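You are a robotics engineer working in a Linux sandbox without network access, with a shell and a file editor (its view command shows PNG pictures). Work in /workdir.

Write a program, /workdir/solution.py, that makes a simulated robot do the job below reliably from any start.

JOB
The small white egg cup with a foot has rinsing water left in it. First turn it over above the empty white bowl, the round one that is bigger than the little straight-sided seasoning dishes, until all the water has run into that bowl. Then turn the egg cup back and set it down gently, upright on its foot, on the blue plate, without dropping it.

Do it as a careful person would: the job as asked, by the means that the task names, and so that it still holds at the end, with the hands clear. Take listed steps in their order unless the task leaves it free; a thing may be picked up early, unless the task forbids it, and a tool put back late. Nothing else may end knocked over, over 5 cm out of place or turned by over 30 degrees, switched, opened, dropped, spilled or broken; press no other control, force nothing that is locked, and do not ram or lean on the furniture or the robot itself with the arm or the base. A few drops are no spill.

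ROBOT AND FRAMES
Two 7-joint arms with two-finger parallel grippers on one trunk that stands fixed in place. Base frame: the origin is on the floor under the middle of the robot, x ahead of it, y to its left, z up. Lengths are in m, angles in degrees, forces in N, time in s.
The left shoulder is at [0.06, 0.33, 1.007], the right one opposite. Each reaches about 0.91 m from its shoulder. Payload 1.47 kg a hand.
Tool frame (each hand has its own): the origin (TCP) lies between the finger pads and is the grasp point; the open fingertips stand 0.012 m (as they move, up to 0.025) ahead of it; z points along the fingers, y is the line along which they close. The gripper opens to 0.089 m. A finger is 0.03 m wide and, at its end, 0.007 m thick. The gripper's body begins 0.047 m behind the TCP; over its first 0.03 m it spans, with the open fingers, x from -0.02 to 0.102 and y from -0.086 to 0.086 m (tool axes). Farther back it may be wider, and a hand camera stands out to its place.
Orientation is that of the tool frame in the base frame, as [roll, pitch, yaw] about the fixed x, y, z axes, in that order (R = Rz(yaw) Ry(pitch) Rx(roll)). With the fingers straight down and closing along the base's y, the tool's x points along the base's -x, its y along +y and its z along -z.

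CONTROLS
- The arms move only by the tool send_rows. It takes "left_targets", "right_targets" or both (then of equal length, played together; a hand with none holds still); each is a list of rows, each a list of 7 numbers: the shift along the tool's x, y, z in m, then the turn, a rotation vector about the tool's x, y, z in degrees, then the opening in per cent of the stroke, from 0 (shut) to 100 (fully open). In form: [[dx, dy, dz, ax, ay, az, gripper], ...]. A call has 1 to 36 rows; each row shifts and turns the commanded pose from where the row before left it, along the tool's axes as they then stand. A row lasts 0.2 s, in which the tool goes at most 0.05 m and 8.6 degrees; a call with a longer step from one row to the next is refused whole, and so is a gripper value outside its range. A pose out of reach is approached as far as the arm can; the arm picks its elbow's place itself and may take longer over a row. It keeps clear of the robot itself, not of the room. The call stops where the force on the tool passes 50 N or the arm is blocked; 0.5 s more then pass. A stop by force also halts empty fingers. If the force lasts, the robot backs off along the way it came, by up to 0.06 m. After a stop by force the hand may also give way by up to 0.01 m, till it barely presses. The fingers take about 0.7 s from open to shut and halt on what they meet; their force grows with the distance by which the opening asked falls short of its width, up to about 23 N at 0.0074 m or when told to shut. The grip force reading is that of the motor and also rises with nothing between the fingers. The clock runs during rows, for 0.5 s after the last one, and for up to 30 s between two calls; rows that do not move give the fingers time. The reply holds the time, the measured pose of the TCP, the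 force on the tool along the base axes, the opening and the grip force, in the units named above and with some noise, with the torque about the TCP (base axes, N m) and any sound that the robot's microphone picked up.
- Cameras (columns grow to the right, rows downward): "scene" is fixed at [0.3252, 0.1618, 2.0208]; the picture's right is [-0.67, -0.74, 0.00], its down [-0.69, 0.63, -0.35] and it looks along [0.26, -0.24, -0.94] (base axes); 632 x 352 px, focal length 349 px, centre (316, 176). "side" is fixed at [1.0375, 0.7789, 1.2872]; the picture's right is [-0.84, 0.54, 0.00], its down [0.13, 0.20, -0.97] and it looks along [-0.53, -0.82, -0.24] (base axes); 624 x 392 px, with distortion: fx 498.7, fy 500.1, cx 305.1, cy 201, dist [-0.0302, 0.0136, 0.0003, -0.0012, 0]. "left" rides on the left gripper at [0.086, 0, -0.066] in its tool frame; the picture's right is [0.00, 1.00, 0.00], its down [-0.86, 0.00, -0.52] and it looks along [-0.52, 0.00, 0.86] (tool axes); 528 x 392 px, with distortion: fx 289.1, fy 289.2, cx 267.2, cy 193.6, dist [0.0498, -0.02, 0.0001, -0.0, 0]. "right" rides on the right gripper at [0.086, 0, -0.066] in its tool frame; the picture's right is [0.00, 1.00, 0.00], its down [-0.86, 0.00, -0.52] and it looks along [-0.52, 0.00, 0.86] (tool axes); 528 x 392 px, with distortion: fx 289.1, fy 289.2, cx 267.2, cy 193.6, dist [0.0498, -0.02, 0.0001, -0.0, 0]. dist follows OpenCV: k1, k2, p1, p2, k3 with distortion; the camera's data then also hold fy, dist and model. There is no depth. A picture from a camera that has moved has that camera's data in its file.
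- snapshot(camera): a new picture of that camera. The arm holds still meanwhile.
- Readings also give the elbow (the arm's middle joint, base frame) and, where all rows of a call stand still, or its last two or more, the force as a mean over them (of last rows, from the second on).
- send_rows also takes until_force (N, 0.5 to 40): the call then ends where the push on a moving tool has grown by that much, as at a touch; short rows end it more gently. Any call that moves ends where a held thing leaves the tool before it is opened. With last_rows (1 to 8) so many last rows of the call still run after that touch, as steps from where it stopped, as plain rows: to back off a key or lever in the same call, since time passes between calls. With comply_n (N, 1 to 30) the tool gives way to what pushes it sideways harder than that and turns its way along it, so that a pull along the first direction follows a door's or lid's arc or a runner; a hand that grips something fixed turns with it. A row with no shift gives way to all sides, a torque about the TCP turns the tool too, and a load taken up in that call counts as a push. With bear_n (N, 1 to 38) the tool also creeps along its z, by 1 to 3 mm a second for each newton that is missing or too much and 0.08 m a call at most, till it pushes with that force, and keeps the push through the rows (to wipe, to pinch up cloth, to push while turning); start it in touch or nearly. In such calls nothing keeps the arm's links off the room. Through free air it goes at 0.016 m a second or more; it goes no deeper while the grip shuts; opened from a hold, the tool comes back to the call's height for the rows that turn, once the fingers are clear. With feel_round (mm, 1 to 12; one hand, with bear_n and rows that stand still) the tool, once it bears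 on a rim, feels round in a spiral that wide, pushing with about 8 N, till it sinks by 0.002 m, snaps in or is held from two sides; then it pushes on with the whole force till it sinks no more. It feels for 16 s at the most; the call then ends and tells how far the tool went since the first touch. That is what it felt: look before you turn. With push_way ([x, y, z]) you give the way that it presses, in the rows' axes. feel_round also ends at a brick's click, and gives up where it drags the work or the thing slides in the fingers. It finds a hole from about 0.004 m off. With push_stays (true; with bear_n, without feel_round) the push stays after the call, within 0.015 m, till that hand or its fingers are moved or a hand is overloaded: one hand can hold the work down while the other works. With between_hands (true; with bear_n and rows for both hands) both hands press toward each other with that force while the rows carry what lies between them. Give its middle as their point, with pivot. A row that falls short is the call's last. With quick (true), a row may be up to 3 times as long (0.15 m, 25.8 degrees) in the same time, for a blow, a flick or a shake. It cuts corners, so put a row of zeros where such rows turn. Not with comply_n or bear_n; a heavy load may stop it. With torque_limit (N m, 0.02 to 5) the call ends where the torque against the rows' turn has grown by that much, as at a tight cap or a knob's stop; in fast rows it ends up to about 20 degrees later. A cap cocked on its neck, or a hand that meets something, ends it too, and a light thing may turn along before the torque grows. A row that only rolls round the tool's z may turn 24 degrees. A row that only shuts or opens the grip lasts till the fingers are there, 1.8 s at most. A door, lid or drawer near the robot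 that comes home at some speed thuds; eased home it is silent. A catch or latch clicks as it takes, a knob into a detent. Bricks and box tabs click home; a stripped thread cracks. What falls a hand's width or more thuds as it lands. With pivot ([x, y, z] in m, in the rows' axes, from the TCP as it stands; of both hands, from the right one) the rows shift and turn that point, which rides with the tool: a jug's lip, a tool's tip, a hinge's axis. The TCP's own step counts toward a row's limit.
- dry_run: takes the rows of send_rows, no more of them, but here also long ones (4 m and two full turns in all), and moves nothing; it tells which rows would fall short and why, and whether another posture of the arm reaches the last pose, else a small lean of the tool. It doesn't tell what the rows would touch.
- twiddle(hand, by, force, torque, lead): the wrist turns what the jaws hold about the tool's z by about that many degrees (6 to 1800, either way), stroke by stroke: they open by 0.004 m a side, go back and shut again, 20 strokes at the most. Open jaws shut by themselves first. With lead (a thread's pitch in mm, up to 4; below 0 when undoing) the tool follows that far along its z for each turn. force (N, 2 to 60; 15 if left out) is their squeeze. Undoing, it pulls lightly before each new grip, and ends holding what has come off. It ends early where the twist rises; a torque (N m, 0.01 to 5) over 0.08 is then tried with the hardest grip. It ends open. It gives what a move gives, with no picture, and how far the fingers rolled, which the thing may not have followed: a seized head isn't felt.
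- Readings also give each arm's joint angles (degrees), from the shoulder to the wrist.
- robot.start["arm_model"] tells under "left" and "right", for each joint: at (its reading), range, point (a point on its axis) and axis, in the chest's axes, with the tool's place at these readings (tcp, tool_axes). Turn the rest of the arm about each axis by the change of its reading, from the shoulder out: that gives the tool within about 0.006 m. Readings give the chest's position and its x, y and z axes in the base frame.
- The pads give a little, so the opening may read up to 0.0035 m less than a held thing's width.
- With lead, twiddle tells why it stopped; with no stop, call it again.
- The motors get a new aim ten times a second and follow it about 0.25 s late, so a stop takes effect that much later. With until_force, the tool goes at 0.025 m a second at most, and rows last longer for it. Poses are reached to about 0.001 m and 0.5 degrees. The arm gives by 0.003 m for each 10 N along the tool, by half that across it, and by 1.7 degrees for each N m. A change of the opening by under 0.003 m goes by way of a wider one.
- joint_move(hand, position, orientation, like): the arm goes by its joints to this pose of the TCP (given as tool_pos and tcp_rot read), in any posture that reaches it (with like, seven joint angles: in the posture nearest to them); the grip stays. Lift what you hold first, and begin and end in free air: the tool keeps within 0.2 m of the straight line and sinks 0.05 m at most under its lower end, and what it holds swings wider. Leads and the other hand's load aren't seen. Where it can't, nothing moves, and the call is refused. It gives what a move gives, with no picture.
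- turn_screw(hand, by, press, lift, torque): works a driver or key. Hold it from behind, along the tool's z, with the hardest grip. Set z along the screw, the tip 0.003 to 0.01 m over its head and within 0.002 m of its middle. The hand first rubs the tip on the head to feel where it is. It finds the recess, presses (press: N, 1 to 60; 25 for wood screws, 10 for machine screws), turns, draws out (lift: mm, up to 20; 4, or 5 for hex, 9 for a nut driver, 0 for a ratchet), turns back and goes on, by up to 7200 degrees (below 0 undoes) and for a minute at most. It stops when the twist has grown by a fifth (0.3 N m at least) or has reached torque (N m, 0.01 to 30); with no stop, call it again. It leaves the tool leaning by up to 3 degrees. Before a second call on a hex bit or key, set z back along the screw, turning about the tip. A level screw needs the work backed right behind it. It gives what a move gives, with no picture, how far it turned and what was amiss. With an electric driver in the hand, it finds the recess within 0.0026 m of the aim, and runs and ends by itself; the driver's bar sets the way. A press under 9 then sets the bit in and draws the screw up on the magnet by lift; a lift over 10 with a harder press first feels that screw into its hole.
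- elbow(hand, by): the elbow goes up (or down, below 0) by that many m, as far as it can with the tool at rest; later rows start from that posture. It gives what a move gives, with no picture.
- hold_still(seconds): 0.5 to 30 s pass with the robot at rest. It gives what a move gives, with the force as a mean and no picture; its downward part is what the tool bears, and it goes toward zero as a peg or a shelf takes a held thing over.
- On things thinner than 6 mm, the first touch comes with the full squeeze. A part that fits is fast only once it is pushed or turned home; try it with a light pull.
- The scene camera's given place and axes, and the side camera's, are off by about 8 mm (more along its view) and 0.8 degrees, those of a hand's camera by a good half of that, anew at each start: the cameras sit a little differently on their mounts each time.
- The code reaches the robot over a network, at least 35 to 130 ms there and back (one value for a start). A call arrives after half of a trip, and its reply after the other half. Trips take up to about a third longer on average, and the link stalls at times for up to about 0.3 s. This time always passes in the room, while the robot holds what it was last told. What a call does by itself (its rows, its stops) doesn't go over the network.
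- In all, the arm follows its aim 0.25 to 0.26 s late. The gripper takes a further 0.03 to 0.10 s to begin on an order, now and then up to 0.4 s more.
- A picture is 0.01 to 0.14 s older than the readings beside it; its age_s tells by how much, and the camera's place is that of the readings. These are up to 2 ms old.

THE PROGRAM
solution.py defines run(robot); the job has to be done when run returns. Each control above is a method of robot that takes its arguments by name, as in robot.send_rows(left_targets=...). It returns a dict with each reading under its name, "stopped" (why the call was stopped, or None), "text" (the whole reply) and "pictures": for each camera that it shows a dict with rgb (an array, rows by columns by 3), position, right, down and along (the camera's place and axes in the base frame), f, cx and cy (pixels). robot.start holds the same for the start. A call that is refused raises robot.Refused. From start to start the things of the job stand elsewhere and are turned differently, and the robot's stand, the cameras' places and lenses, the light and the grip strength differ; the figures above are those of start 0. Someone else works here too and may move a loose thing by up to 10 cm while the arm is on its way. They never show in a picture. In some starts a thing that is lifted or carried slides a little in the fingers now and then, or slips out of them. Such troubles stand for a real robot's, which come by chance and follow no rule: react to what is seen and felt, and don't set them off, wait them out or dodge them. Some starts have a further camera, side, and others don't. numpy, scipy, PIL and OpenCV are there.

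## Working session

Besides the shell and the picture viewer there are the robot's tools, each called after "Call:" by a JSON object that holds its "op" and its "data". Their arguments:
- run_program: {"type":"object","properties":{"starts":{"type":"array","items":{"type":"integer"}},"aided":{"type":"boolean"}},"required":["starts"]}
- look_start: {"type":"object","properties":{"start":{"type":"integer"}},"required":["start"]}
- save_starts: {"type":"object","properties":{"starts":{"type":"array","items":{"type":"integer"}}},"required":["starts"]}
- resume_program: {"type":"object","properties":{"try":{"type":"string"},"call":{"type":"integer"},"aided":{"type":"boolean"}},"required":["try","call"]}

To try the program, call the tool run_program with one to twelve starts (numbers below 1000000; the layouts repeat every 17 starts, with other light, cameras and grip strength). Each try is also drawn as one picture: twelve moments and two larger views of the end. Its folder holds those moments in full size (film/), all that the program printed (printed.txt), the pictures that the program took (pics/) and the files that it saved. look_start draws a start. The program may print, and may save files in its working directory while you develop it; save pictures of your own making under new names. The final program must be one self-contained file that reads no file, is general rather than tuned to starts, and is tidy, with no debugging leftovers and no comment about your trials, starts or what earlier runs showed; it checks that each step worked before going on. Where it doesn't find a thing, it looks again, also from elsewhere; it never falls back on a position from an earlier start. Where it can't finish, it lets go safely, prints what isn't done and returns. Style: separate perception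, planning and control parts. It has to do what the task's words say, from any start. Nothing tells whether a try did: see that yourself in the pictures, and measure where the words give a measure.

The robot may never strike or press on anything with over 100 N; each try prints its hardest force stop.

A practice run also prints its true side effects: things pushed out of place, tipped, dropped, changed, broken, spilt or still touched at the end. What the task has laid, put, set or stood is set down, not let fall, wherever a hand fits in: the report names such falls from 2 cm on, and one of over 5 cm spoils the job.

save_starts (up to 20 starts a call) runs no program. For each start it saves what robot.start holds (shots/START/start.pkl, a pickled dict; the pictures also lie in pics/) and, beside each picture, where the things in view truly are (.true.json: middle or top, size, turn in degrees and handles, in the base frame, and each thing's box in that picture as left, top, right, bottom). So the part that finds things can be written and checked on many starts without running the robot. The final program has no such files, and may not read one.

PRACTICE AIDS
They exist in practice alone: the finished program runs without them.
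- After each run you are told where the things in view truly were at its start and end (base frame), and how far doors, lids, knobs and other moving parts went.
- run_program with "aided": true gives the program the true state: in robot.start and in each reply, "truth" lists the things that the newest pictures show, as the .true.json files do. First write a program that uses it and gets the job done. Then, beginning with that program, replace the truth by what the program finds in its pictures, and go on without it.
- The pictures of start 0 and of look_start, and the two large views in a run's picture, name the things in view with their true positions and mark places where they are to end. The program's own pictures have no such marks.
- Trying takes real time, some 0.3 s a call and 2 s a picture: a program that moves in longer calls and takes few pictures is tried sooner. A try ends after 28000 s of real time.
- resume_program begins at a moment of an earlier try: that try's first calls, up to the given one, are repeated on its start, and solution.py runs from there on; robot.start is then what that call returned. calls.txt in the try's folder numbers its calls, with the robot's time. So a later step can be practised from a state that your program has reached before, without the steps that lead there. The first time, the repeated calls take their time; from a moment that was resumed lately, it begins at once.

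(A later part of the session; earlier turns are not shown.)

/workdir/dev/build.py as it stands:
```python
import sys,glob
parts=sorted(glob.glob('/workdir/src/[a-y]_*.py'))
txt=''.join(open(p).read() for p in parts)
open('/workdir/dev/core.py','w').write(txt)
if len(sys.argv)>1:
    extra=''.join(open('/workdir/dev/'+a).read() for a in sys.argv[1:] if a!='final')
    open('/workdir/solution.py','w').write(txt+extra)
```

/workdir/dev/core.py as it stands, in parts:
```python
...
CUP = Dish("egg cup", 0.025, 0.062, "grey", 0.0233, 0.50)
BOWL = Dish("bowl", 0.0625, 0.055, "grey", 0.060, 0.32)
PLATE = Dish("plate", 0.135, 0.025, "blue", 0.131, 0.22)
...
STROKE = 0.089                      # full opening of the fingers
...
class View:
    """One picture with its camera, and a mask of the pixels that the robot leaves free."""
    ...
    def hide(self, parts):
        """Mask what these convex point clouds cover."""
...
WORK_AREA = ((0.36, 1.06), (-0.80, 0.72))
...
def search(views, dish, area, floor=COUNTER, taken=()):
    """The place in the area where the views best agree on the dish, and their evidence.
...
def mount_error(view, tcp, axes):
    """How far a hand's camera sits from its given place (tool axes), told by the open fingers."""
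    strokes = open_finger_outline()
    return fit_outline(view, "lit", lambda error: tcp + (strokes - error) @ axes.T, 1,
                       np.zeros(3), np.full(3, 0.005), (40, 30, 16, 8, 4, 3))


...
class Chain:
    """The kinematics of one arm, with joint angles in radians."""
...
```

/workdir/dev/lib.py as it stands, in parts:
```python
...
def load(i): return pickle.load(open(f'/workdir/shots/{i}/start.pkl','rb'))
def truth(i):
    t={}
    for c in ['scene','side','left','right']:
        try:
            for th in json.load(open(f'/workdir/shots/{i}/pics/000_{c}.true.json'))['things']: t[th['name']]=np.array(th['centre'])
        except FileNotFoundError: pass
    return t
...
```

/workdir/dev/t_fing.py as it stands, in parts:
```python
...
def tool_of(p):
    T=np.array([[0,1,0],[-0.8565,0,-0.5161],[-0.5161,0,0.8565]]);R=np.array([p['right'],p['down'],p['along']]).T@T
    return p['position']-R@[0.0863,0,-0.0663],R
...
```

```bash
cd /workdir; cat src/b_perc.py
```

```text
# =============================================================================
# Perception
# =============================================================================

class View:
    """One picture with its camera, and a mask of the pixels that the robot leaves free."""

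    def __init__(self, picture, shift=0.0, slack=0.012):
        self.slack = slack
        self.origin = np.asarray(picture["position"], float) + shift
        self.axes = np.array([picture["right"], picture["down"], picture["along"]], float)
        self.focal = np.array([picture["f"], picture.get("fy", picture["f"])])
        self.centre = np.array([picture["cx"], picture["cy"]])
        self.dist = np.asarray(picture.get("dist", np.zeros(5)), float)
        rgb = cv2.GaussianBlur(picture["rgb"].astype(np.float32), (0, 0), 0.6)
        red, blue, top = rgb[..., 0], rgb[..., 2], rgb.max(axis=2)
        self.channels = {
            "grey": rgb.mean(axis=2),
            "blue": 200 * (blue - red) / (blue + red + 30),
            "lit": np.minimum(top, 110),
            "colour": (top - rgb.min(axis=2)) / (top + 20),
        }
        self.free = np.ones(top.shape, np.float32)
        self.free[[0, 1, -2, -1], :] = self.free[:, [0, 1, -2, -1]] = 0

    def project(self, points):
        local = (points - self.origin) @ self.axes.T
        flat = np.clip(local[..., :2] / np.maximum(local[..., 2:], 1e-3), -1.5, 1.5)
        x, y = flat[..., 0], flat[..., 1]
        k1, k2, p1, p2, k3 = self.dist
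        r2 = x * x + y * y
        gain = 1 + r2 * (k1 + r2 * (k2 + r2 * k3))
        bent = np.stack([x * gain + 2 * p1 * x * y + p2 * (r2 + 2 * x * x),
                         y * gain + p1 * (r2 + 2 * y * y) + 2 * p2 * x * y], axis=-1)
        return self.centre + self.focal * np.where(r2[..., None] < 2, bent, flat)

    def hide(self, parts):
        """Mask what these convex point clouds cover."""
        for part in parts:
            ahead = part[(part - self.origin) @ self.axes[2] > 0.03]
            if len(ahead) >= 3:
                hull = cv2.convexHull(self.project(ahead).round().astype(np.int32))
                cv2.fillConvexPoly(self.free, hull, 0)
                cv2.polylines(self.free, [hull], True, 0, 7)
        return self

    def error(self, point):
        """By about how much the camera misplaces a point."""
        return self.slack * np.linalg.norm(point - self.origin) + 0.001


def sample(image, pixels):
    """Values of an image at a two-dimensional array of pixel positions."""
    return cv2.remap(image, pixels.astype(np.float32), None, cv2.INTER_LINEAR)


# ---- search: where does a dish's rim show? ----------------------------------

CELL = 0.002
WORK_AREA = ((0.36, 1.06), (-0.80, 0.72))


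def plan_grid(area):
    return np.stack(np.meshgrid(*(np.arange(*span, CELL) for span in area), indexing="ij"), axis=-1)


def rim_evidence(view, dish, grid, floor):
    """For each cell, by how much more than clutter the view shows the dish's rim round it.

    The picture is laid onto the plane of the rim, where the rim is a circle of
    known size. Hidden parts of the circle count neither for nor against it.
    """
    level = np.full(grid.shape[:2] + (1,), floor + dish.height - 0.001)
    pixels = view.project(np.concatenate([grid, level], axis=-1))
    free = cv2.erode(sample(view.free, pixels), np.ones((3, 3)))
    blur, noise = (1.5, 2.5) if dish is PLATE else (0.55, 1.5)
    plan = cv2.GaussianBlur(sample(view.channels[dish.channel], pixels), (0, 0), blur)
    x, y, xx, yy, xy = (cv2.Sobel(plan, -1, *order) / 4
                        for order in ((0, 1), (1, 0), (0, 2), (2, 0), (1, 1)))
    per_bend = free / np.sqrt(xx ** 2 + yy ** 2 + 2 * xy ** 2 + noise ** 2)
    per_slope = free / (x ** 2 + y ** 2 + (4 * noise) ** 2)

    half = int(1.05 * dish.radius / CELL) + 3
    dx, dy = np.mgrid[-half:half + 1, -half:half + 1] * CELL
    radius, angle = np.hypot(dx, dy), np.arctan2(dy, dx)
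    cos, sin = np.cos(angle), np.sin(angle)

    def gather(image, kernel):
        return cv2.filter2D(image.astype(np.float32), -1, kernel.astype(np.float32),
                            borderType=cv2.BORDER_CONSTANT)

    def ring(size):
        weights = np.exp(-0.5 * ((radius - size) / 0.001) ** 2)
        return weights / weights.sum()

    scores = []
    for scale in (1.0,) if dish is CUP else (0.975, 1.0, 1.025):
        crest, edge = ring(scale * dish.crest), ring(scale * dish.radius)
        ridge = -(gather(xx * per_bend, crest * cos ** 2) + gather(yy * per_bend, crest * sin ** 2)
                  + gather(xy * per_bend, 2 * crest * cos * sin))
        border = (gather((x * x - y * y) * per_slope, edge * (cos ** 2 - sin ** 2))
                  + gather(2 * x * y * per_slope, 2 * edge * cos * sin))
        scores.append(0.65 * ridge + 0.35 * border)
    score = np.max(scores, axis=0)
    if dish is not PLATE:
        disc = radius < 0.8 * dish.radius
        coloured = (sample(view.channels["colour"], pixels) > 0.33) * free
        score *= np.clip(1 - 2 * gather(coloured, disc / disc.sum()), 0, 1)
    return score - dish.clutter * gather(free, ring(dish.crest))


def search(views, dish, area, floor=COUNTER, taken=()):
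    """The place in the area where the views best agree on the dish, and their evidence.

    taken lists (dish, place) of other things, inside which it cannot stand.
    """
    grid = plan_grid([(low - dish.radius, high + dish.radius) for low, high in area])
    middle = np.array([*grid.mean(axis=(0, 1)), floor])
    maps = [rim_evidence(view, dish, grid, floor) for view in views]
    errors = [view.error(middle) for view in views]
    total = np.zeros(grid.shape[:2])
    for evidence, error in zip(maps, errors):
        size = 2 * int(2.5 * error / CELL) + 1
        near = cv2.dilate(evidence, cv2.getStructuringElement(cv2.MORPH_ELLIPSE, (size, size)))
        total += np.maximum(near, -0.1)
    for other, place in taken:
        total[np.linalg.norm(grid - place[:2], axis=-1) < other.radius] = -1
    best = grid[np.unravel_index(total.argmax(), total.shape)]

    places, weights = [best], [1e-9]
    for evidence, error in zip(maps, errors):
        near = np.where(np.linalg.norm(grid - best, axis=-1) < 2.5 * error + 2 * CELL, evidence, 0)
        peak = np.maximum(near - 0.8 * near.max(), 0)
        if near.max() > 0:
            places.append(np.tensordot(peak, grid, 2) / peak.sum())
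            weights.append((near.max() / error) ** 2)
    return np.array([*np.average(places, axis=0, weights=weights), floor]), float(total.max())


# ---- fit: where exactly does a known outline lie? ---------------------------

def fit_outline(view, channel, outline, sign, guess, spread, reaches):
    """Move an outline onto the picture's edges.

    outline(values) gives short strokes in space, as pairs of points. sign is 1
    where the channel rises to the strokes' left and 0 where it may also fall.
    Edges are sought within each of the reaches (pixels) in turn. Returns the
    values and the share of the strokes that lie on an edge.
    """
    guess, spread = np.array(guess, float), np.array(spread, float)
    values = guess.copy()
    for reach in reaches:
        strokes = view.project(outline(values))
        middle = strokes.mean(axis=1)
        along = unit(strokes[:, 1] - strokes[:, 0])
        across = along[:, ::-1] * [1, -1]
        offsets = np.arange(-reach, reach + 0.1, 0.25)
        lines = middle[:, None] + offsets[:, None] * across[:, None]
        rise = sum(side * sample(view.channels[channel], lines + (0.75 * side * across + slide * along)[:, None])
                   for side in (1, -1) for slide in (-1.5, 0, 1.5)) / 3
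        rise = (rise if sign else np.abs(rise)) * sample(view.free, lines)
        best = (np.sqrt(np.maximum(rise, 0)) * np.exp(-0.5 * (offsets / reach) ** 2)).argmax(axis=1)
        miss, strength = offsets[best], np.maximum(rise[np.arange(len(best)), best], 0)
        slopes = np.stack([np.sum((view.project(outline(values + 0.01 * step)).mean(axis=1) - middle)
                                  * across, axis=1) / 0.01 for step in np.diag(spread)], axis=1)
        change = np.zeros(len(values))
        for _ in range(6):
            weights = strength / (strength + 4) / (1 + ((miss - slopes @ change) / (0.25 * reach)) ** 2)
            change = np.linalg.solve(slopes.T @ (weights[:, None] * slopes) + np.eye(len(values)),
                                     slopes.T @ (weights * miss) + (guess - values) / spread)
        values = values + change * spread
    return values, float(np.mean((np.abs(miss - slopes @ change) < 1.2) & (strength > 2.5)))


def open_finger_outline():
    """Strokes along the borders of the open fingers that the hand's camera sees."""
    borders = (((0.0155, 0.0515, 0.0010), (0.0155, 0.0515, 0.0100), 6),
               ((0.0155, 0.0505, 0.0117), (0.0155, 0.0470, 0.0117), 4),
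               ((0.0110, 0.0445, 0.0115), (-0.0110, 0.0445, 0.0115), 8),
               ((-0.0140, 0.0445, 0.0070), (-0.0140, 0.0445, -0.0130), 8))
    points = [np.linspace(start, end, count + 1) for start, end, count in borders]
    strokes = np.concatenate([np.stack([p[:-1], p[1:]], axis=1) for p in points])
    return np.concatenate([strokes[:, ::-1], strokes * [1, -1, 1]])


def mount_error(view, tcp, axes):
    """How far a hand's camera sits from its given place (tool axes), told by the open fingers."""
    strokes = open_finger_outline()
    return fit_outline(view, "lit", lambda error: tcp + (strokes - error) @ axes.T, 1,
                       np.zeros(3), np.full(3, 0.005), (40, 30, 16, 8, 4, 3))


def cup_outline(foot, axis):
    """Strokes round the outside of the egg cup's rim."""
    points = foot + (CUP.height - 0.0018) * axis + (CUP.radius - 0.0002) * spokes(axis, 72)
    return np.stack([points, np.roll(points, -1, axis=0)], axis=1)
```

```bash
cd /workdir; cat src/c_plan.py
```

```text
# =============================================================================
# Planning
# =============================================================================

class Chain:
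    """The kinematics of one arm, with joint angles in radians."""

    def __init__(self, start, hand):
        model = start["arm_model"][hand]
        chest, origin = np.array(start["chest axes"]), np.array(start["chest position"])
        self.at, self.limits = np.radians(model["at"]), np.radians(model["range"])
        self.points = np.array(model["point"]) @ chest + origin
        self.directions = unit(np.array(model["axis"]) @ chest)
        self.tcp = np.array(model["tcp"]) @ chest + origin
        self.axes = Rotation.from_matrix((np.array(model["tool_axes"]) @ chest).T).as_matrix()
        self.shoulder = self.points[1]

    def frames(self, joints):
        """The TCP, the tool's axes, and a point on and the direction of each joint's axis."""
        turns = Rotation.from_rotvec(self.directions * (joints - self.at)[:, None]).as_matrix()
        turn, shift = np.eye(3), np.zeros(3)
        points, directions = np.empty((7, 3)), np.empty((7, 3))
        for i, own in enumerate(turns):
            points[i], directions[i] = turn @ self.points[i] + shift, turn @ self.directions[i]
            turn = turn @ own
            shift = points[i] - turn @ self.points[i]
        return turn @ self.tcp + shift, turn @ self.axes, points, directions

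    def follow(self, joints, pose, tries=8):
        """The least joint motion that reaches a pose, which is how the arm itself moves.

        Returns the joints and how freely the arm can move on from there, or None.
        """
        wanted = axes_of(pose)
        for _ in range(tries):
            tcp, axes, points, directions = self.frames(joints)
            error = np.r_[pose[:3] - tcp, cv2.Rodrigues(wanted @ axes.T)[0].ravel()]
            jacobian = np.vstack([np.cross(directions, tcp - points).T, directions.T])
            square = jacobian @ jacobian.T
            if np.abs(error).max() < 5e-4:
                return joints, np.sqrt(max(np.linalg.eigvalsh(square)[0], 0))
            change = jacobian.T @ np.linalg.solve(square + 1e-5 * np.eye(6), error)
            joints = joints + change * min(1.0, 0.3 / np.abs(change).max())
        return None

    def bearing(self, place):
        """The yaw that points from the shoulder to a place."""
        return np.degrees(np.arctan2(*(place - self.shoulder)[1::-1]))

    def posture(self, pose):
        """Joints for a pose, elbow up and with the wrist's joints mid-range, or None."""
        bearing = self.bearing(pose[:3])
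        joints = np.radians([bearing * np.sign(self.directions[0, 2]), 25, 0, 110, 0, -20, 0])
        ahead = np.r_[pose[:3], bearing, pose[4:]]
        for step in np.linspace(ahead, pose, 6):
            reached = self.follow(joints, step, 25)
            if reached:
                joints = reached[0]
        return joints if reached else None

    def parts(self, joints, gap):
        """The arm's links, then the gripper's parts, as convex point clouds in the base frame."""
        tcp, axes, points, directions = self.frames(joints)
        shoulder, elbow, wrist, flange = points[[1, 3, 5, 6]]
        bend, hinge = directions[3], directions[5]
        forearm = wrist - 0.21 * directions[4] * np.sign(directions[4] @ (wrist - elbow))
        links = (
            (0.062, shoulder, points[2], elbow + 0.03 * bend),
            (0.055, elbow + 0.03 * bend, elbow - 0.08 * bend, forearm),
            (0.048, forearm, (forearm + wrist) / 2, wrist - 0.065 * hinge, wrist),
            (0.045, wrist, flange - 0.11 * axes[:, 2], flange - 0.04 * axes[:, 2]),
        )
        return ([(np.array(centres)[:, None] + radius * BALL).reshape(-1, 3) for radius, *centres in links]
                + [tcp + part @ axes.T for part in hand_parts(gap)])


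# The egg cup in the hand: the middle of its foot and its axis, in the tool frame.
Hold = namedtuple("Hold", "foot axis")
# A planned step: its cost, the arm's joints at its end and the poses it goes through.
Plan = namedtuple("Plan", "cost joints path")

GRIP_HEIGHT = 0.049                 # of the TCP over the foot
CARRY_HEIGHT = 0.072                # of the foot over the counter: clears all three dishes
HELD_GAP = 2 * CUP.radius
DRY_TILT = 18                       # the water is still well below the lip
DRAINED_TILT = 125                  # the water has left
YAW_OFFSETS = (0, 15, -15, 30, -30, 45, -45, 60, -60)


def hold_at(pitch):
    """The hold that a grasp at this pitch gives."""
    axis = np.array([np.cos(np.radians(pitch)), 0.0, -np.sin(np.radians(pitch))])
    return Hold(-GRIP_HEIGHT * axis, axis)


def pose_with(down, point, place, yaw):
    """The pose in which the tool's direction down is plumb and its point is at the place."""
    pose = np.array([0, 0, 0, yaw, np.degrees(np.arcsin(down[2])),
                     np.degrees(np.arctan2(down[1], -down[0]))])
    pose[:3] = place - axes_of(pose) @ point
    return pose


def upright(hold, place, yaw):
    """The pose that has the held cup upright with its foot at the place."""
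    return pose_with(-hold.axis, hold.foot, place, yaw)


def moved(pose, shift):
    return np.r_[pose[:3] + shift, pose[3:]]


def carried(hold, place, yaw):
    """The pose that has the held cup upright over the place, at carrying height."""
    return upright(hold, np.array([*place[:2], COUNTER + CARRY_HEIGHT]), yaw)


def standoff(grasp):
    """The pose from which the open fingers go straight on to the cup."""
    return moved(grasp, -0.085 * axes_of(grasp)[:, 2])


def viewpoint(grasp):
    """A pose well above the dishes that has the cup in the middle of the hand's picture."""
    return moved(grasp, 0.15 * UP - 0.10 * heading(grasp[3]))


def resample(path, step, turn):
    """Even steps along a path, none longer than step or turn; without the first pose."""
    path = np.asarray(path, float)
    turns = Rotation.from_euler("ZYX", path[:, 3:], degrees=True)
    lengths = np.maximum(np.linalg.norm(np.diff(path[:, :3], axis=0), axis=1) / step,
                         np.degrees((turns[:-1].inv() * turns[1:]).magnitude()) / turn)
    marks = np.r_[0, np.cumsum(lengths + 1e-9)]
    at = np.linspace(0, marks[-1], int(np.ceil(marks[-1])) + 1)[1:]
    return np.stack([np.interp(at, marks, column) for column in path.T], axis=1)


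def headroom(points, dishes):
    """The least height of the points over the counter and the (dish, place) pairs."""
    below = np.full(len(points), COUNTER)
    for dish, place in dishes:
        over = np.linalg.norm(points[:, :2] - place[:2], axis=1) < dish.radius + 0.012
        below[over] = np.maximum(below[over], place[2] + dish.height)
    return float(np.min(points[:, 2] - below))


def rehearse(chain, joints, path, dishes, gap, budget=np.inf):
    """Play a path through on the model of the arm.

    The cost grows with the joints' travel, and near joint limits, singular
    postures and obstacles. Returns None where the path can't be run safely.
    """
    cost, least_room, least_spare = 0.0, np.inf, np.inf
    for pose in resample(path, 0.025, 7):
        reached = chain.follow(joints, pose)
        if reached is None:
            return None
        cost += np.linalg.norm(reached[0] - joints) + 10 * max(0.04 - reached[1], 0)
        joints = reached[0]
        parts = chain.parts(joints, gap)
        least_room = min(least_room, headroom(np.vstack(parts[4:]), dishes),
                         headroom(np.vstack(parts[1:4]), dishes) - 0.008)
        least_spare = min(least_spare, np.min(np.abs(joints[:, None] - chain.limits)))
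        if least_room < 0.005 or least_spare < 0.1 or reached[1] < 0.012 or cost > budget:
            return None
    return Plan(cost + 100 * max(0.015 - least_room, 0) + 4 * max(0.4 - least_spare, 0), joints, path)


def cheapest(chain, joints, options, dishes, gap):
    """The best Plan among (extra cost, path) options, or None.

    Without joints, each path starts from a fresh posture.
    """
    best = None
    for extra, path in options:
        budget = best.cost - extra if best else np.inf
        start = joints if joints is not None else chain.posture(path[0])
        plan = rehearse(chain, start, path, dishes, gap, budget) if start is not None else None
        if plan and plan.cost < budget:
            best = plan._replace(cost=plan.cost + extra)
    return best


def yaws(chain, place):
    """(extra cost, yaw) for a place; the hand stays on the robot's side, clear of the clutter."""
    options = [(offset, chain.bearing(place) + offset) for offset in YAW_OFFSETS]
    return [(0.012 * abs(offset) + 0.03 * max(abs(yaw) - 45, 0), yaw)
            for offset, yaw in options if abs(yaw) <= 75]


def plan_pick(chain, cup, dishes):
    """Viewpoint, standoff, grasp and lift, from a fresh posture."""
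    def options():
        for pitch, (extra, yaw) in product((30, 42, 55), yaws(chain, cup)):
            grasp = upright(hold_at(pitch), cup, yaw)
            yield (extra + 0.25 * (pitch - 30),
                   [viewpoint(grasp), standoff(grasp), grasp, carried(hold_at(pitch), cup, yaw)])
    return cheapest(chain, None, options(), dishes, STROKE)


def pouring_path(hold, bowl, yaw, side, swing, tilts):
    """Poses that tilt the held cup with its lowest lip over the middle of the bowl.

    The water leaves between the fingertips, a little to one side, so that the
    hand rolls round the cup instead of passing over it. The lip stays as low
    as the hand's clearance allows. swing shares the roll out to the yaw.
    """
    outward = unit(np.cross(hold.axis, [0, 1, 0]))
    spout = unit(0.866 * outward + 0.5 * side * np.cross(outward, hold.axis))
    lip = hold.foot + CUP.height * hold.axis + CUP.radius * spout
    body = np.vstack(hand_parts(HELD_GAP) + [cup_part(*hold)])
    path = []
    for tilt in np.radians(tilts):
        down = np.sin(tilt) * spout - np.cos(tilt) * hold.axis
        pose = pose_with(down, lip, bowl, yaw - side * swing * np.cos(min(tilt * 1.3, np.pi)))
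        points = pose[:3] + body @ axes_of(pose).T
        wrist = pose[2] - 0.25 * axes_of(pose)[2, 2] - 0.13 * np.cos(np.radians(pose[4]))
        pose[2] += max(0.016 - headroom(points, [(BOWL, bowl)]), COUNTER + 0.03 - wrist,
                       COUNTER + BOWL.height + 0.012 - points[:, 2].min() if tilt < 0.5 else 0)
        path.append(pose)
    path = np.array(path)
    path[:, 5] = np.degrees(np.unwrap(np.radians(path[:, 5])))
    padded = np.pad(path[:, 2], 1, mode="edge")
    path[:, 2] = np.maximum(path[:, 2], (padded[:-2] + padded[2:]) / 2)
    return path


def tilt_of(pose, hold):
    return np.degrees(np.arccos(np.clip((axes_of(pose) @ hold.axis)[2], -1, 1)))


def plan_pour(chain, joints, pose, hold, bowl, dishes):
    """From the pose to over the bowl and on till the cup is turned over."""
    def options(last):
        tilts = np.linspace(0, last, 28)
        for (extra, yaw), side, swing in product(yaws(chain, bowl), (1, -1), (0, 25)):
            yield extra, np.vstack([pose, pouring_path(hold, bowl, yaw, side, swing, tilts)])
    for shortfall, last in enumerate((165, 150, 135)):
        plan = cheapest(chain, joints, options(last), dishes, HELD_GAP)
        if plan:
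            back = plan.path[:0:-1]
            home = rehearse(chain, plan.joints, back, dishes, HELD_GAP)
            if home:
                return Plan(plan.cost + 4 * shortfall, home.joints, plan.path)
    return None


def plan_set_down(chain, joints, pose, hold, spots, dishes):
    """From the pose to over one of the (extra cost, place) spots, down to it and away."""
    def options():
        for penalty, place in spots:
            for extra, yaw in yaws(chain, place)[:5]:
                down = upright(hold, place, yaw)
                yield penalty + extra, [pose, carried(hold, place, yaw), down, standoff(down)]
    return cheapest(chain, joints, options(), dishes, STROKE)


def plate_spots(chain, plate):
    """The plate's middle, then places on its flat floor that are nearer to the arm."""
    back = -heading(chain.bearing(plate))
    return [(100 * offset, plate + PLATE_FLOOR * UP + offset * back) for offset in (0, 0.015, 0.03)]


def counter_spots(places, goal, dishes):
    """Free places on the counter between those known to lie on it, best for both arms first."""
    spots = [a + share * (b - a) for a, b in combinations(places, 2) for share in np.linspace(0, 1, 13)]
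    spots = [np.array([*spot[:2], COUNTER]) for spot in spots
             if all(apart(spot, place) > dish.radius + 0.085 for dish, place in dishes)]
    spots.sort(key=lambda spot: spot[0] + 0.5 * abs(spot[1] - goal))
    return [(0.3 * rank, spot) for rank, spot in enumerate(spots[:6])]
```

```bash
cd /workdir; cat dev/lib.py dev/mont.py dev/sheet.py dev/t_plan.py dev/t_fing.py; echo ------; cat dev/exp2.py; ls runs/003_start4 runs/003_start4/pics; cat runs/003_start4/calls.txt
```

```text
import pickle,json,numpy as np,cv2
from scipy.spatial.transform import Rotation as Rot
def load(i): return pickle.load(open(f'/workdir/shots/{i}/start.pkl','rb'))
def truth(i):
    t={}
    for c in ['scene','side','left','right']:
        try:
            for th in json.load(open(f'/workdir/shots/{i}/pics/000_{c}.true.json'))['things']: t[th['name']]=np.array(th['centre'])
        except FileNotFoundError: pass
    return t
def proj(p,P):
    P=np.asarray(P,float)-np.asarray(p['position'])
    z=P@np.asarray(p['along']);x=P@np.asarray(p['right'])/z;y=P@np.asarray(p['down'])/z
    k1,k2,p1,p2,k3=p.get('dist',np.zeros(5));r=x*x+y*y;g=1+k1*r+k2*r*r+k3*r**3
    return np.stack([p['cx']+p['f']*(x*g+2*p1*x*y+p2*(r+2*x*x)),p['cy']+p.get('fy',p['f'])*(y*g+p1*(r+2*y*y)+2*p2*x*y)],-1)
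def pose(s,h): return np.array(s[h+'_tool_pos']),Rot.from_euler('xyz',s[h+'_tcp_rot'],degrees=True).as_matrix()
import pickle,numpy as np,cv2,sys
def mont(ims,cols):
    h=max(i.shape[0] for i in ims); w=max(i.shape[1] for i in ims)
    rows=(len(ims)+cols-1)//cols
    M=np.zeros((rows*h,cols*w,3),np.uint8)
    for k,i in enumerate(ims):
        M[k//cols*h:k//cols*h+i.shape[0],k%cols*w:k%cols*w+i.shape[1]]=i
    return M
if __name__=='__main__':
  for cam in ['scene','side','right']:
    ims=[]
    for i in range(17):
        s=pickle.load(open(f'shots/{i}/start.pkl','rb'))
        im=s['pictures'][cam]['rgb'][:,:,::-1].copy()
        cv2.putText(im,str(i),(5,25),0,0.9,(0,255,255),2)
        ims.append(im)
    cv2.imwrite(f'view/{cam}_a.png',mont(ims[:9],3))
    cv2.imwrite(f'view/{cam}_b.png',mont(ims[9:],3))
import sys,glob,cv2,os
sys.path.insert(0,'/workdir/dev')
from mont import mont
run,cams=sys.argv[1],sys.argv[2].split(',')
cols=int(sys.argv[3]) if len(sys.argv)>3 else 4
lo=int(sys.argv[4]) if len(sys.argv)>4 else 1
hi=int(sys.argv[5]) if len(sys.argv)>5 else 10000
ims=[]
for f in sorted(glob.glob(glob.glob(f'/workdir/runs/{run}*')[0]+'/pics/*.png')):
    b=os.path.basename(f)[:-4]
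    if b.split('_')[1] in cams and lo<=int(b.split('_')[0])<=hi:
        im=cv2.imread(f);cv2.putText(im,b,(5,20),0,0.6,(0,255,255),2);ims.append(im)
M=mont(ims,cols)
if M.shape[1]>2000: M=cv2.resize(M,None,fx=2000/M.shape[1],fy=2000/M.shape[1],interpolation=cv2.INTER_AREA)
cv2.imwrite('/workdir/view/sheet.png',M)
from core import *
import lib,time,sys
np.set_printoptions(precision=0,suppress=True,linewidth=230)
for i in range(17):
    s=lib.load(i);T=lib.truth(i)
    cup,bowl,plate=[np.array([*T[n][:2],.9]) for n in('egg cup','dip bowl','dinner plate')]
    D=[(BOWL,bowl),(PLATE,plate)]
    for h in('right','left'):
        t0=time.time();c=Chain(s,h);out=f'{i} {h:5}'
        p=plan_pick(c,cup,D)
        if p:
            g=p.path[2];hold=hold_at(g[4]);out+=f' pick {p.cost:.1f} off {g[3]-c.bearing(cup):.0f} pit {g[4]:.0f}'
            q=plan_pour(c,p.joints,p.path[-1],hold,bowl,D)
            if q:
                out+=f' | pour {q.cost:.1f} d {apart(bowl,c.shoulder):.2f} off {q.path[1][3]-c.bearing(bowl):.0f}..{q.path[-1][3]-c.bearing(bowl):.0f} roll {q.path[-1][5]:.0f} tilt {tilt_of(q.path[-1],hold):.0f} z {q.path[-1][2]:.3f}'
                r=plan_set_down(c,q.joints,q.path[1],hold,plate_spots(c,plate),D)
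                if r: out+=f' | set {r.cost:.1f} d {apart(plate,c.shoulder):.3f} off {apart(r.path[2],plate)*1e3:.0f} {r.path[2][3]-c.bearing(plate):.0f}'
        print(out,f'   {time.time()-t0:.1f}s')
from core import *
import lib
from mont import mont
np.set_printoptions(precision=2,suppress=True,linewidth=230)
def tool_of(p):
    T=np.array([[0,1,0],[-0.8565,0,-0.5161],[-0.5161,0,0.8565]]);R=np.array([p['right'],p['down'],p['along']]).T@T
    return p['position']-R@[0.0863,0,-0.0663],R
if __name__=='__main__':
  E=[];ims=[]
  for i in range(37):
    s=lib.load(i)
    for h in('left','right'):
        p=s['pictures'][h];v=View(p);t,R=tool_of(p)
        e,sup=mount_error(v,t,R);E.append([*e*1e3,sup])
        if len(ims)<6:
            k=2.5;im=cv2.resize((255*(p['rgb'][210:392,80:450,::-1]/255.)**.6).astype(np.uint8),None,fx=k,fy=k,interpolation=cv2.INTER_CUBIC)
            for u in v.project(t+(open_finger_outline()-e)@R.T).mean(1): cv2.circle(im,tuple(((u-[80,210]+.5)*k).astype(int)),2,(0,0,255),-1)
            ims.append(im)
  E=np.array(E);print(E.mean(0),E.std(0),np.abs(E).max(0));print(np.sort(E[:,3]))
  cv2.imwrite('../view/z.png',mont(ims,2))
------
import numpy as np, pickle
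from scipy.spatial.transform import Rotation as Rot

def orient(yaw,pitch,roll=0):
    base=np.array([[0,0,1],[0,-1,0],[1,0,0]],float)
    return Rot.from_euler('ZYX',[yaw,pitch,roll],degrees=True).as_matrix()@base

class Arm:
    def __init__(s,robot,hand): s.robot=robot;s.hand=hand;s.r=robot.start;s.grip=100
    def pose(s): return np.array(s.r[s.hand+'_tool_pos']),Rot.from_euler('xyz',s.r[s.hand+'_tcp_rot'],degrees=True).as_matrix()
    def rows(s,poses,step=0.03,turn=8):
        p,R=s.pose();rows=[]
        for q,Q in poses:
            rv=Rot.from_matrix(R.T@Q).as_rotvec()
            n=max(1,int(np.ceil(max(np.linalg.norm(q-p)/step,np.degrees(np.linalg.norm(rv))/turn))))
            d=(q-p)/n
            for k in range(n):
                rows.append([*map(float,R.T@d),*map(float,np.degrees(rv/n)),s.grip]);R=R@Rot.from_rotvec(rv/n).as_matrix()
            p=q
        return rows
    def go(s,poses,step=0.03,turn=8,**kw):
        rows=s.rows(poses,step,turn)
        for i in range(0,len(rows),36):
            s.r=s.robot.send_rows(**{s.hand+'_targets':rows[i:i+36]},**kw)
        print(s.r['time_s'],s.r[s.hand+'_joint angles'],np.round((s.pose()[0]-poses[-1][0])*1e3,1),s.r['stopped'],[k for k in s.r if 'reach' in k or 'heard' in k],s.r[s.hand+'_finger_gap'],s.r[s.hand+'_wrist_force'])
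log=[]
def snap(robot,c,tag):
    r=robot.snapshot(camera=c);log.append((tag,c,r));return r

class Chain:
    def __init__(s,start,hand):
        m=start['arm_model'][hand];C=np.array(start['chest axes']).T;o=np.array(start['chest position'])
        s.at=np.radians(m['at']);s.lim=np.radians(m['range'])
        s.pt=np.array(m['point'])@C.T+o;ax=np.array(m['axis'])@C.T;s.ax=ax/np.linalg.norm(ax,axis=1)[:,None]
        s.tcp=C@np.array(m['tcp'])+o;s.R=Rot.from_matrix(C@np.array(m['tool_axes']).T).as_matrix()
    def fk(s,q):
        R=np.eye(3);t=np.zeros(3);P=[];A=[]
        Ms=Rot.from_rotvec(s.ax*(q-s.at)[:,None]).as_matrix()
        for i in range(7):
            P.append(R@s.pt[i]+t);A.append(R@s.ax[i])
            t=t+R@(s.pt[i]-Ms[i]@s.pt[i]);R=R@Ms[i]
        return R@s.tcp+t,R@s.R,np.array(P),np.array(A)
    def jac(s,q):
        p,R,P,A=s.fk(q);return p,R,np.vstack([np.cross(A,p-P).T,A.T])
    def ik(s,q,p,R,W=np.ones(7),it=50):
        q=q.copy()
        for _ in range(it):
            a,B,J=s.jac(q);e=np.r_[p-a,Rot.from_matrix(R@B.T).as_rotvec()]
            if np.linalg.norm(e)<1e-4:break
            d=W*(J.T@np.linalg.solve((J*W)@J.T+1e-4*np.eye(6),e));d*=min(1,0.3/np.abs(d).max())
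            q=np.clip(q+d,*s.lim.T)
        return q,np.linalg.norm(e)
def orient(yaw,pitch,roll=0):
    return Rot.from_euler('ZYX',[yaw,pitch,roll],degrees=True).as_matrix()@np.array([[0,0,1],[0,-1,0],[1,0,0]],float)

def run(robot):
    T={t['name']:np.array(t['centre']) for t in robot.start['truth']}
    cup,bowl,plate=T['egg cup'],T['dip bowl'],T['dinner plate']
    A=Arm(robot,'right');c=Chain(robot.start,'right')
    r=robot.joint_move(hand='left',position=[0.35,0.45,1.2],orientation=[180,0,180])
    yawto=lambda p:np.degrees(np.arctan2(p[1]+0.33,p[0]-0.06))
    yaw=yawto(cup);R=orient(yaw,27);f=np.array([np.cos(np.radians(yaw)),np.sin(np.radians(yaw)),0]);Z=np.array([0,0,1.])
    g=np.array([cup[0],cup[1],0.945]);look=g-0.09*f+0.13*Z
    q,e=c.ik(np.radians([yaw,20,0,100,0,-30,0]),look,R);print('like',np.degrees(q))
    A.r=robot.joint_move(hand='right',position=list(look),orientation=list(Rot.from_matrix(R).as_euler('xyz',degrees=True)),like=list(np.degrees(q)))
    print(A.r['right_joint angles'],A.r['time_s'])
    def show(r): print(r['time_s'],np.round((np.array(r['right_tool_pos'])-look)*1e3,1),np.round(np.degrees(Rot.from_matrix(R.T@Rot.from_euler('xyz',r['right_tcp_rot'],degrees=True).as_matrix()).as_rotvec()),2))
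    show(A.r)
    for k in range(4):
        robot.send_rows(right_targets=[[0,0.02,0.01,0,0,0,100]]*3)
        show(robot.send_rows(right_targets=[[0,-0.02,-0.01,0,0,0,100]]*3))
        if k>1: show(robot.hold_still(seconds=0.5));A.r=robot.send_rows(right_targets=[[0,0,0,0,0,0,100]]);show(A.r)
    snap(robot,'right','far')
    A.go([(g-0.085*R[:,2],R)]);snap(robot,'right','pre')
    A.go([(g,R)],0.015);snap(robot,'right','at');snap(robot,'side','at')
    A.grip=0;A.go([(g,R)]);snap(robot,'right','shut')
    A.go([(g+0.08*Z,R)],0.012)
    yaw=yawto(bowl);a=np.radians(27);psi=np.radians(30)
    u=np.array([np.cos(a),0,-np.sin(a)]);far=np.array([np.sin(a),0,np.cos(a)]);d=np.cos(psi)*far+np.sin(psi)*np.array([0,1,0]);lip=0.017*u+0.025*d
    def pour(th):
        h=np.interp(th,[0,30,60,110,165],[0.14,0.12,0.09,0.085,0.17]);t=np.radians(th);gv=-np.cos(t)*u+np.sin(t)*d
        Q=orient(yaw,np.degrees(np.arcsin(gv[2])),np.degrees(np.arctan2(gv[1],-gv[0])))
        assert abs((Q@gv)[2]+1)<1e-6
        return np.array([bowl[0],bowl[1],0.9+h])-Q@lip,Q
    A.go([pour(0)],0.015,3);snap(robot,'right','bowl');snap(robot,'scene','bowl')
    t0=0
    for th in [20,45,60,80,100,130,165]:
        A.go([pour(t) for t in np.arange(t0+2.5,th+.1,2.5)]);t0=th;snap(robot,'right',f'r{th}');snap(robot,'side',f'r{th}')
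    robot.hold_still(seconds=3);snap(robot,'right','held')
    A.go([pour(t) for t in np.arange(160,-1,-5)]);snap(robot,'right','back')
    yaw=yawto(plate);R=orient(yaw,27);p=np.array([plate[0],plate[1],0.954])
    A.go([(p+0.07*Z,R)],0.025,5);snap(robot,'right','plate');snap(robot,'scene','plate')
    A.go([(p+0.012*Z,R)],0.015);snap(robot,'side','plate')
    A.go([(p-0.006*Z,R)],0.002,until_force=2.5);print(A.r['text']);snap(robot,'right','down')
    A.grip=100;A.go([A.pose()]);snap(robot,'right','open')
    A.go([(p-0.1*R[:,2],R)],0.015);snap(robot,'right','away');snap(robot,'side','away')
    pickle.dump(log,open('log.pkl','wb'))
runs/003_start4:
calls.txt
film
film.png
log.pkl
pics
printed.txt
solution.py

runs/003_start4/pics:
000_left.json
000_left.png
000_right.json
000_right.png
000_scene.json
000_scene.png
000_side.json
000_side.png
019_right.json
019_right.png
021_right.json
021_right.png
024_right.json
024_right.png
025_side.json
025_side.png
027_right.json
027_right.png
031_right.json
031_right.png
032_scene.json
032_scene.png
034_right.json
034_right.png
035_side.json
035_side.png
037_right.json
037_right.png
039_side.json
039_side.png
041_right.json
041_right.png
042_side.json
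042_side.png
044_right.json
044_right.png
045_side.json
045_side.png
048_right.json
048_right.png
049_side.json
049_side.png
051_right.json
051_right.png
052_side.json
052_side.png
055_right.json
055_right.png
056_side.json
056_side.png
058_right.json
058_right.png
062_right.json
062_right.png
065_right.json
065_right.png
066_scene.json
066_scene.png
068_side.json
068_side.png
070_right.json
070_right.png
073_right.json
073_right.png
075_right.json
075_right.png
076_side.json
076_side.png
1 2.5 s joint_move
2 5.9 s joint_move
3 7.9 s send_rows
4 9.1 s send_rows
5 10.5 s send_rows
6 11.7 s send_rows
7 12.8 s send_rows
8 14.8 s send_rows
9 15.9 s hold_still
10 16.7 s send_rows
11 18.7 s send_rows
12 20.6 s send_rows
13 21.7 s hold_still
14 23.3 s send_rows
15 23.4 s snapshot
16 24.8 s send_rows
17 24.9 s snapshot
18 26.8 s send_rows
19 26.9 s snapshot
20 27.0 s snapshot
21 28.5 s send_rows
22 28.6 s snapshot
23 30.6 s send_rows
24 34.2 s send_rows
25 34.3 s snapshot
26 34.5 s snapshot
27 36.6 s send_rows
28 36.7 s snapshot
29 36.8 s snapshot
30 39.4 s send_rows
31 39.5 s snapshot
32 39.6 s snapshot
33 41.4 s send_rows
34 41.5 s snapshot
35 41.6 s snapshot
36 43.9 s send_rows
37 44.0 s snapshot
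38 44.1 s snapshot
39 46.3 s send_rows
40 46.4 s snapshot
41 46.5 s snapshot
42 50.0 s send_rows
43 50.1 s snapshot
44 50.2 s snapshot
45 53.7 s send_rows
46 53.8 s snapshot
47 53.9 s snapshot
48 57.5 s hold_still
49 57.6 s snapshot
50 65.5 s send_rows
51 67.1 s send_rows
52 67.2 s snapshot
53 71.5 s send_rows
54 71.6 s snapshot
55 71.7 s snapshot
56 73.2 s send_rows
57 73.2 s snapshot
58 75.9 s send_rows
59 76.0 s snapshot
60 77.2 s send_rows
61 77.3 s snapshot
62 79.3 s send_rows
63 79.6 s snapshot
64 79.7 s snapshot
```

View /workdir/start0/pics/000_scene.png

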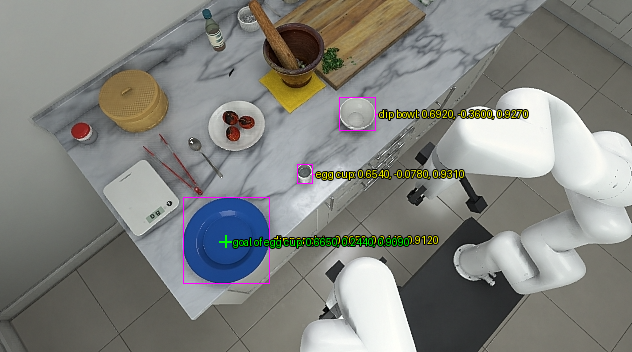

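View /workdir/start0/pics/000_right.png

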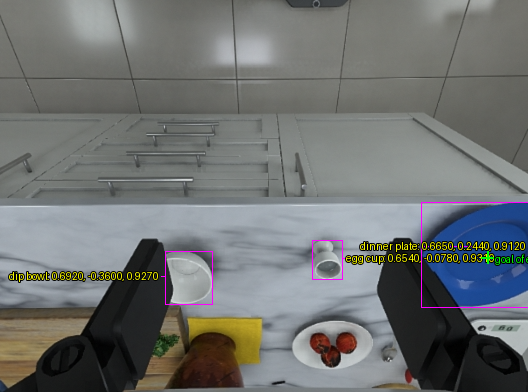

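```bash
cd /workdir/dev; python3 build.py; cat > t_fuse.py <<'EOF'
from core import *
import lib,time,sys
from t_fing import tool_of
np.set_printoptions(precision=1,suppress=True,linewidth=230)
for i in range(37):
    s=lib.load(i);T=lib.truth(i);t0=time.time()
    parts=[]
    for h in('left','right'):
        c=Chain(s,h);parts.append(c.parts(np.radians(s[h+'_joint angles']),STROKE))
    V={}
    for k,h in enumerate(('left','right')):
        p=s['pictures'][h];t,R=tool_of(p);e,sup=mount_error(View(p),t,R)
        V[h]=View(p,R@e,0.008).hide(parts[k][4:]+parts[1-k])
    for n in('scene','side'): V[n]=View(s['pictures'][n]).hide(parts[0]+parts[1])
    out=f'{i:2}'
    for names in (('left','right','scene','side'),('left','right','scene')):
        taken=[]
        for d,n in((PLATE,'dinner plate'),(BOWL,'dip bowl'),(CUP,'egg cup')):
            pl,ev=search([V[x] for x in names],d,WORK_AREA,taken=taken);taken.append((d,pl))
            out+=f' | {d.name[:3]} {ev:.2f} {str((pl-T[n])[:2]*1e3):15}'
    print(out,f'{time.time()-t0:.1f}')
EOF
python3 t_fuse.py
```

```text
 0 | pla 1.94 [-3.4 -6.1]     | bow 1.46 [ 0.8 -2.7]     | egg 0.69 [-1.4 -0.7]     | pla 1.35 [-2.2 -4. ]     | bow 1.25 [ 1.1 -2.4]     | egg 0.55 [-1.1 -0. ]     5.8
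 1 | pla 1.79 [-2.3 -1.6]     | bow 1.60 [-4.9 -2.8]     | egg 0.78 [-3.5 -1. ]     | pla 1.33 [-2.7 -1.6]     | bow 1.19 [-5.4 -2.2]     | egg 0.68 [-3.5 -0.8]     5.7
 2 | pla 1.67 [-1.7  4.5]     | bow 1.76 [-3.8  2.5]     | egg 1.03 [-2.5  1.3]     | pla 1.39 [-1.9  4. ]     | bow 1.23 [-4.7  0.2]     | egg 0.83 [-2.7  0.5]     5.5
 3 | pla 2.07 [-6.8 -3.2]     | bow 1.75 [-6.9 -0.4]     | egg 0.83 [-7.1 -1.5]     | pla 1.44 [-6.7 -2.8]     | bow 1.41 [-6.6  0.4]     | egg 0.64 [-6.8 -0.9]     5.7
 4 | pla 1.85 [-1.8 -2.1]     | bow 1.91 [-0.3  0.2]     | egg 0.89 [-1.4  1.5]     | pla 1.50 [-2.  -0.8]     | bow 1.44 [-0.8  1.3]     | egg 0.65 [-2.2  3.3]     5.5
 5 | pla 2.44 [-2.2 -2.7]     | bow 1.57 [-0.6 -2.5]     | egg 1.01 [-2.3 -3.3]     | pla 1.81 [-2.9 -2.5]     | bow 1.28 [-0.6 -2.3]     | egg 0.73 [-2.7 -2.3]     5.4
 6 | pla 1.30 [-4.4 -3.2]     | bow 1.53 [-1.2  2.7]     | egg 0.94 [-4.1  5.2]     | pla 1.28 [-4.1 -4. ]     | bow 1.22 [-0.3  0.5]     | egg 0.68 [-2.1  1.4]     5.5
 7 | pla 2.02 [-2.6 -2.4]     | bow 1.27 [-4.6 -7.5]     | egg 0.72 [-2.4 -3.4]     | pla 1.49 [-1.4 -1.1]     | bow 0.90 [-3.  -2.8]     | egg 0.51 [-1.5 -1.7]     5.1
 8 | pla 1.72 [-3.5 -2.7]     | bow 2.00 [-1.6  0.5]     | egg 0.84 [0.9 1.2]       | pla 1.29 [-5.6 -3. ]     | bow 1.46 [-3.9  0.7]     | egg 0.57 [-1.9  1.5]     5.3
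 9 | pla 1.67 [-6.1 -0.8]     | bow 1.34 [-1.7  2.3]     | egg 0.58 [-4.5  1. ]     | pla 1.10 [-8.   0.3]     | bow 1.14 [-1.7  3.1]     | egg 0.42 [-4.8  2. ]     5.6
10 | pla 2.01 [-6.7  2. ]     | bow 1.36 [3.1 1. ]       | egg 0.71 [1.5 4. ]       | pla 1.64 [-7.4  0.8]     | bow 1.37 [3.1 1. ]       | egg 0.56 [0.9 2.2]       5.5
11 | pla 1.92 [9.7 1.9]       | bow 0.95 [7.8 4.9]       | egg 0.48 [-2.4  3.3]     | pla 1.36 [10.7  0.3]     | bow 0.71 [9.8 3. ]       | egg 0.25 [-3.  1.]       5.6
12 | pla 1.88 [-3.6 -1.3]     | bow 1.03 [ 0.8 -0.7]     | egg 0.54 [-4.4 -1.1]     | pla 1.51 [-3.4  0.1]     | bow 1.13 [ 0.8 -0.7]     | egg 0.63 [-4.3 -0.4]     5.4
13 | pla 1.92 [-3.8 -7.4]     | bow 1.44 [-2.4 -3. ]     | egg 0.66 [-2.8 -2.9]     | pla 1.35 [-3.5 -8.2]     | bow 1.14 [-2.  -2.5]     | egg 0.49 [-2.6 -2.4]     5.5
14 | pla 1.70 [-2.8  1.1]     | bow 1.76 [1.  1.4]       | egg 1.12 [-0.9  1.6]     | pla 1.36 [-3.3  0. ]     | bow 1.20 [0.4 0.1]       | egg 0.87 [-1.2  0.9]     5.4
15 | pla 1.57 [1.4 7. ]       | bow 1.33 [-3.3  5.7]     | egg 0.35 [-4.8  5.2]     | pla 1.08 [2.4 5.2]       | bow 1.10 [-3.1  4.9]     | egg 0.23 [-4.6  4.2]     5.3
16 | pla 1.67 [-2.2 -1.8]     | bow 1.26 [-3.3 -1.8]     | egg 0.74 [ 0.6 -3.8]     | pla 1.51 [-2.3 -1.5]     | bow 0.80 [-3.6 -0.2]     | egg 0.51 [ 1.1 -2.3]     5.3
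17 | pla 1.70 [-6.3 -2. ]     | bow 1.23 [-4.9 -3. ]     | egg 0.94 [-6.3 -0.1]     | pla 1.23 [-7.1 -1.3]     | bow 0.77 [-5.1  3. ]     | egg 0.72 [-6.3  1. ]     5.4
18 | pla 1.88 [ 0.  -2.8]     | bow 1.62 [-1.4 -3. ]     | egg 0.82 [-0.4 -2. ]     | pla 1.42 [ 0.2 -1.7]     | bow 1.05 [-1.7 -2. ]     | egg 0.59 [-0.5 -1.3]     5.7
19 | pla 2.03 [ 0.  -0.8]     | bow 1.60 [ 0.8 -0.4]     | egg 1.14 [-0.6 -0.3]     | pla 1.52 [-0.6 -0.5]     | bow 1.07 [-0.9 -1.6]     | egg 0.85 [-1.5 -0.7]     5.4
20 | pla 2.18 [ 0.4 -2.6]     | bow 1.76 [-0.5 -1.5]     | egg 1.05 [-0.7 -3.4]     | pla 1.53 [ 1.3 -0.5]     | bow 1.40 [-0.2 -0.4]     | egg 0.79 [-0.  -1.6]     5.6
21 | pla 2.20 [-5.5 -3.5]     | bow 1.81 [-1.8 -2.1]     | egg 0.80 [-6.2  2.3]     | pla 1.54 [-7.1 -3. ]     | bow 1.43 [-1.9 -1.1]     | egg 0.60 [-6.8  3.5]     5.6
22 | pla 1.81 [-6.6 -2.7]     | bow 1.59 [-1.3 -0.7]     | egg 0.98 [-5.9 -0.8]     | pla 1.61 [-6.7 -2.7]     | bow 1.09 [-1.4 -1.2]     | egg 0.73 [-6.4 -1.2]     5.5
23 | pla 1.40 [ 5.7 -0.8]     | bow 1.63 [-2.3  6.5]     | egg 0.99 [-1.3  1.9]     | pla 1.21 [ 5.8 -0.9]     | bow 1.19 [-2.6  6.6]     | egg 0.69 [-1.7  1.9]     5.6
24 | pla 1.79 [-1.3 -0.6]     | bow 1.45 [-1.7  1.7]     | egg 0.85 [-2.  -0.2]     | pla 1.68 [-1.3 -0.5]     | bow 1.03 [-3.   3.2]     | egg 0.60 [-3.6  1.9]     5.7
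25 | pla 1.37 [-2.6 -2. ]     | bow 1.33 [-7.3 -1.3]     | egg 0.87 [-5.2 -1.7]     | pla 1.36 [-2.6 -2. ]     | bow 0.98 [-7.7 -1.2]     | egg 0.69 [-5.3 -1.7]     5.4
26 | pla 1.78 [-1.6 -4.2]     | bow 1.66 [-2.8 -3.7]     | egg 0.86 [-3.3 -4.1]     | pla 1.52 [-1.7 -3.8]     | bow 1.15 [-3.1 -3.8]     | egg 0.70 [-3.6 -3.9]     5.4
27 | pla 1.99 [-1.8 -1.9]     | bow 1.05 [-0.6  6.3]     | egg 0.83 [-4.2  1. ]     | pla 1.70 [-2.1 -2.4]     | bow 0.47 [-7.2  2.5]     | egg 0.61 [-5.6 -1. ]     5.4
28 | pla 1.73 [0.9 4.4]       | bow 1.07 [-2.9 11.7]     | egg 0.90 [2.4 3.5]       | pla 1.58 [1.1 3.8]       | bow 0.57 [1.1 1.3]       | egg 0.74 [2.8 2.5]       5.5
29 | pla 2.40 [-0.7  0.2]     | bow 1.36 [ 3.6 -5.3]     | egg 0.72 [ 2.7 -1.8]     | pla 1.79 [-0.9  1.2]     | bow 0.95 [ 4.7 -1.9]     | egg 0.59 [ 2.8 -1.3]     5.4
30 | pla 1.50 [-3.5  1.9]     | bow 1.64 [-3.1  4.2]     | egg 0.77 [-1.4  2.9]     | pla 1.38 [-3.5  1.8]     | bow 1.16 [-3.   3.4]     | egg 0.61 [-1.3  2.3]     5.4
31 | pla 1.99 [-4.9  0.4]     | bow 1.34 [-1.1 -1.5]     | egg 0.92 [-2.8 -1.5]     | pla 1.41 [-4.2  0.8]     | bow 1.03 [-0.5 -1. ]     | egg 0.64 [-2.1 -1. ]     5.4
32 | pla 1.72 [-6.  -6.5]     | bow 1.43 [-1.2 -4.5]     | egg 0.41 [ 0.4 -3.4]     | pla 1.12 [-5.1 -8.9]     | bow 1.24 [-0.9 -4.4]     | egg 0.31 [ 1.1 -3.2]     5.5
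33 | pla 2.03 [-6.6  3.9]     | bow 1.04 [-7.  19.6]     | egg 0.84 [-3.8  4.6]     | pla 1.38 [-8.4  2.9]     | bow 0.69 [-12.9  18.5]   | egg 0.61 [-5.1  3.3]     5.2
34 | pla 2.03 [-8.5 -2.9]     | bow 1.64 [-9.4  4.7]     | egg 1.02 [-7.9 -1.6]     | pla 1.41 [-11.7  -3.5]   | bow 1.32 [-10.1   5. ]   | egg 0.73 [-9.2 -1.6]     5.2
35 | pla 1.85 [-3.7 -0.2]     | bow 1.99 [-2.6 -0.5]     | egg 0.58 [-2.9  0.1]     | pla 1.40 [-2.3  1.3]     | bow 1.58 [-1.9  0.6]     | egg 0.55 [-2.9  0.2]     5.2
36 | pla 1.93 [-3.6 -3.7]     | bow 2.13 [-3.6  0.7]     | egg 0.77 [-1.3 -1.3]     | pla 1.72 [-3.7 -3.6]     | bow 1.61 [-3.7  1. ]     | egg 0.56 [-1.2 -1. ]     5.4
```

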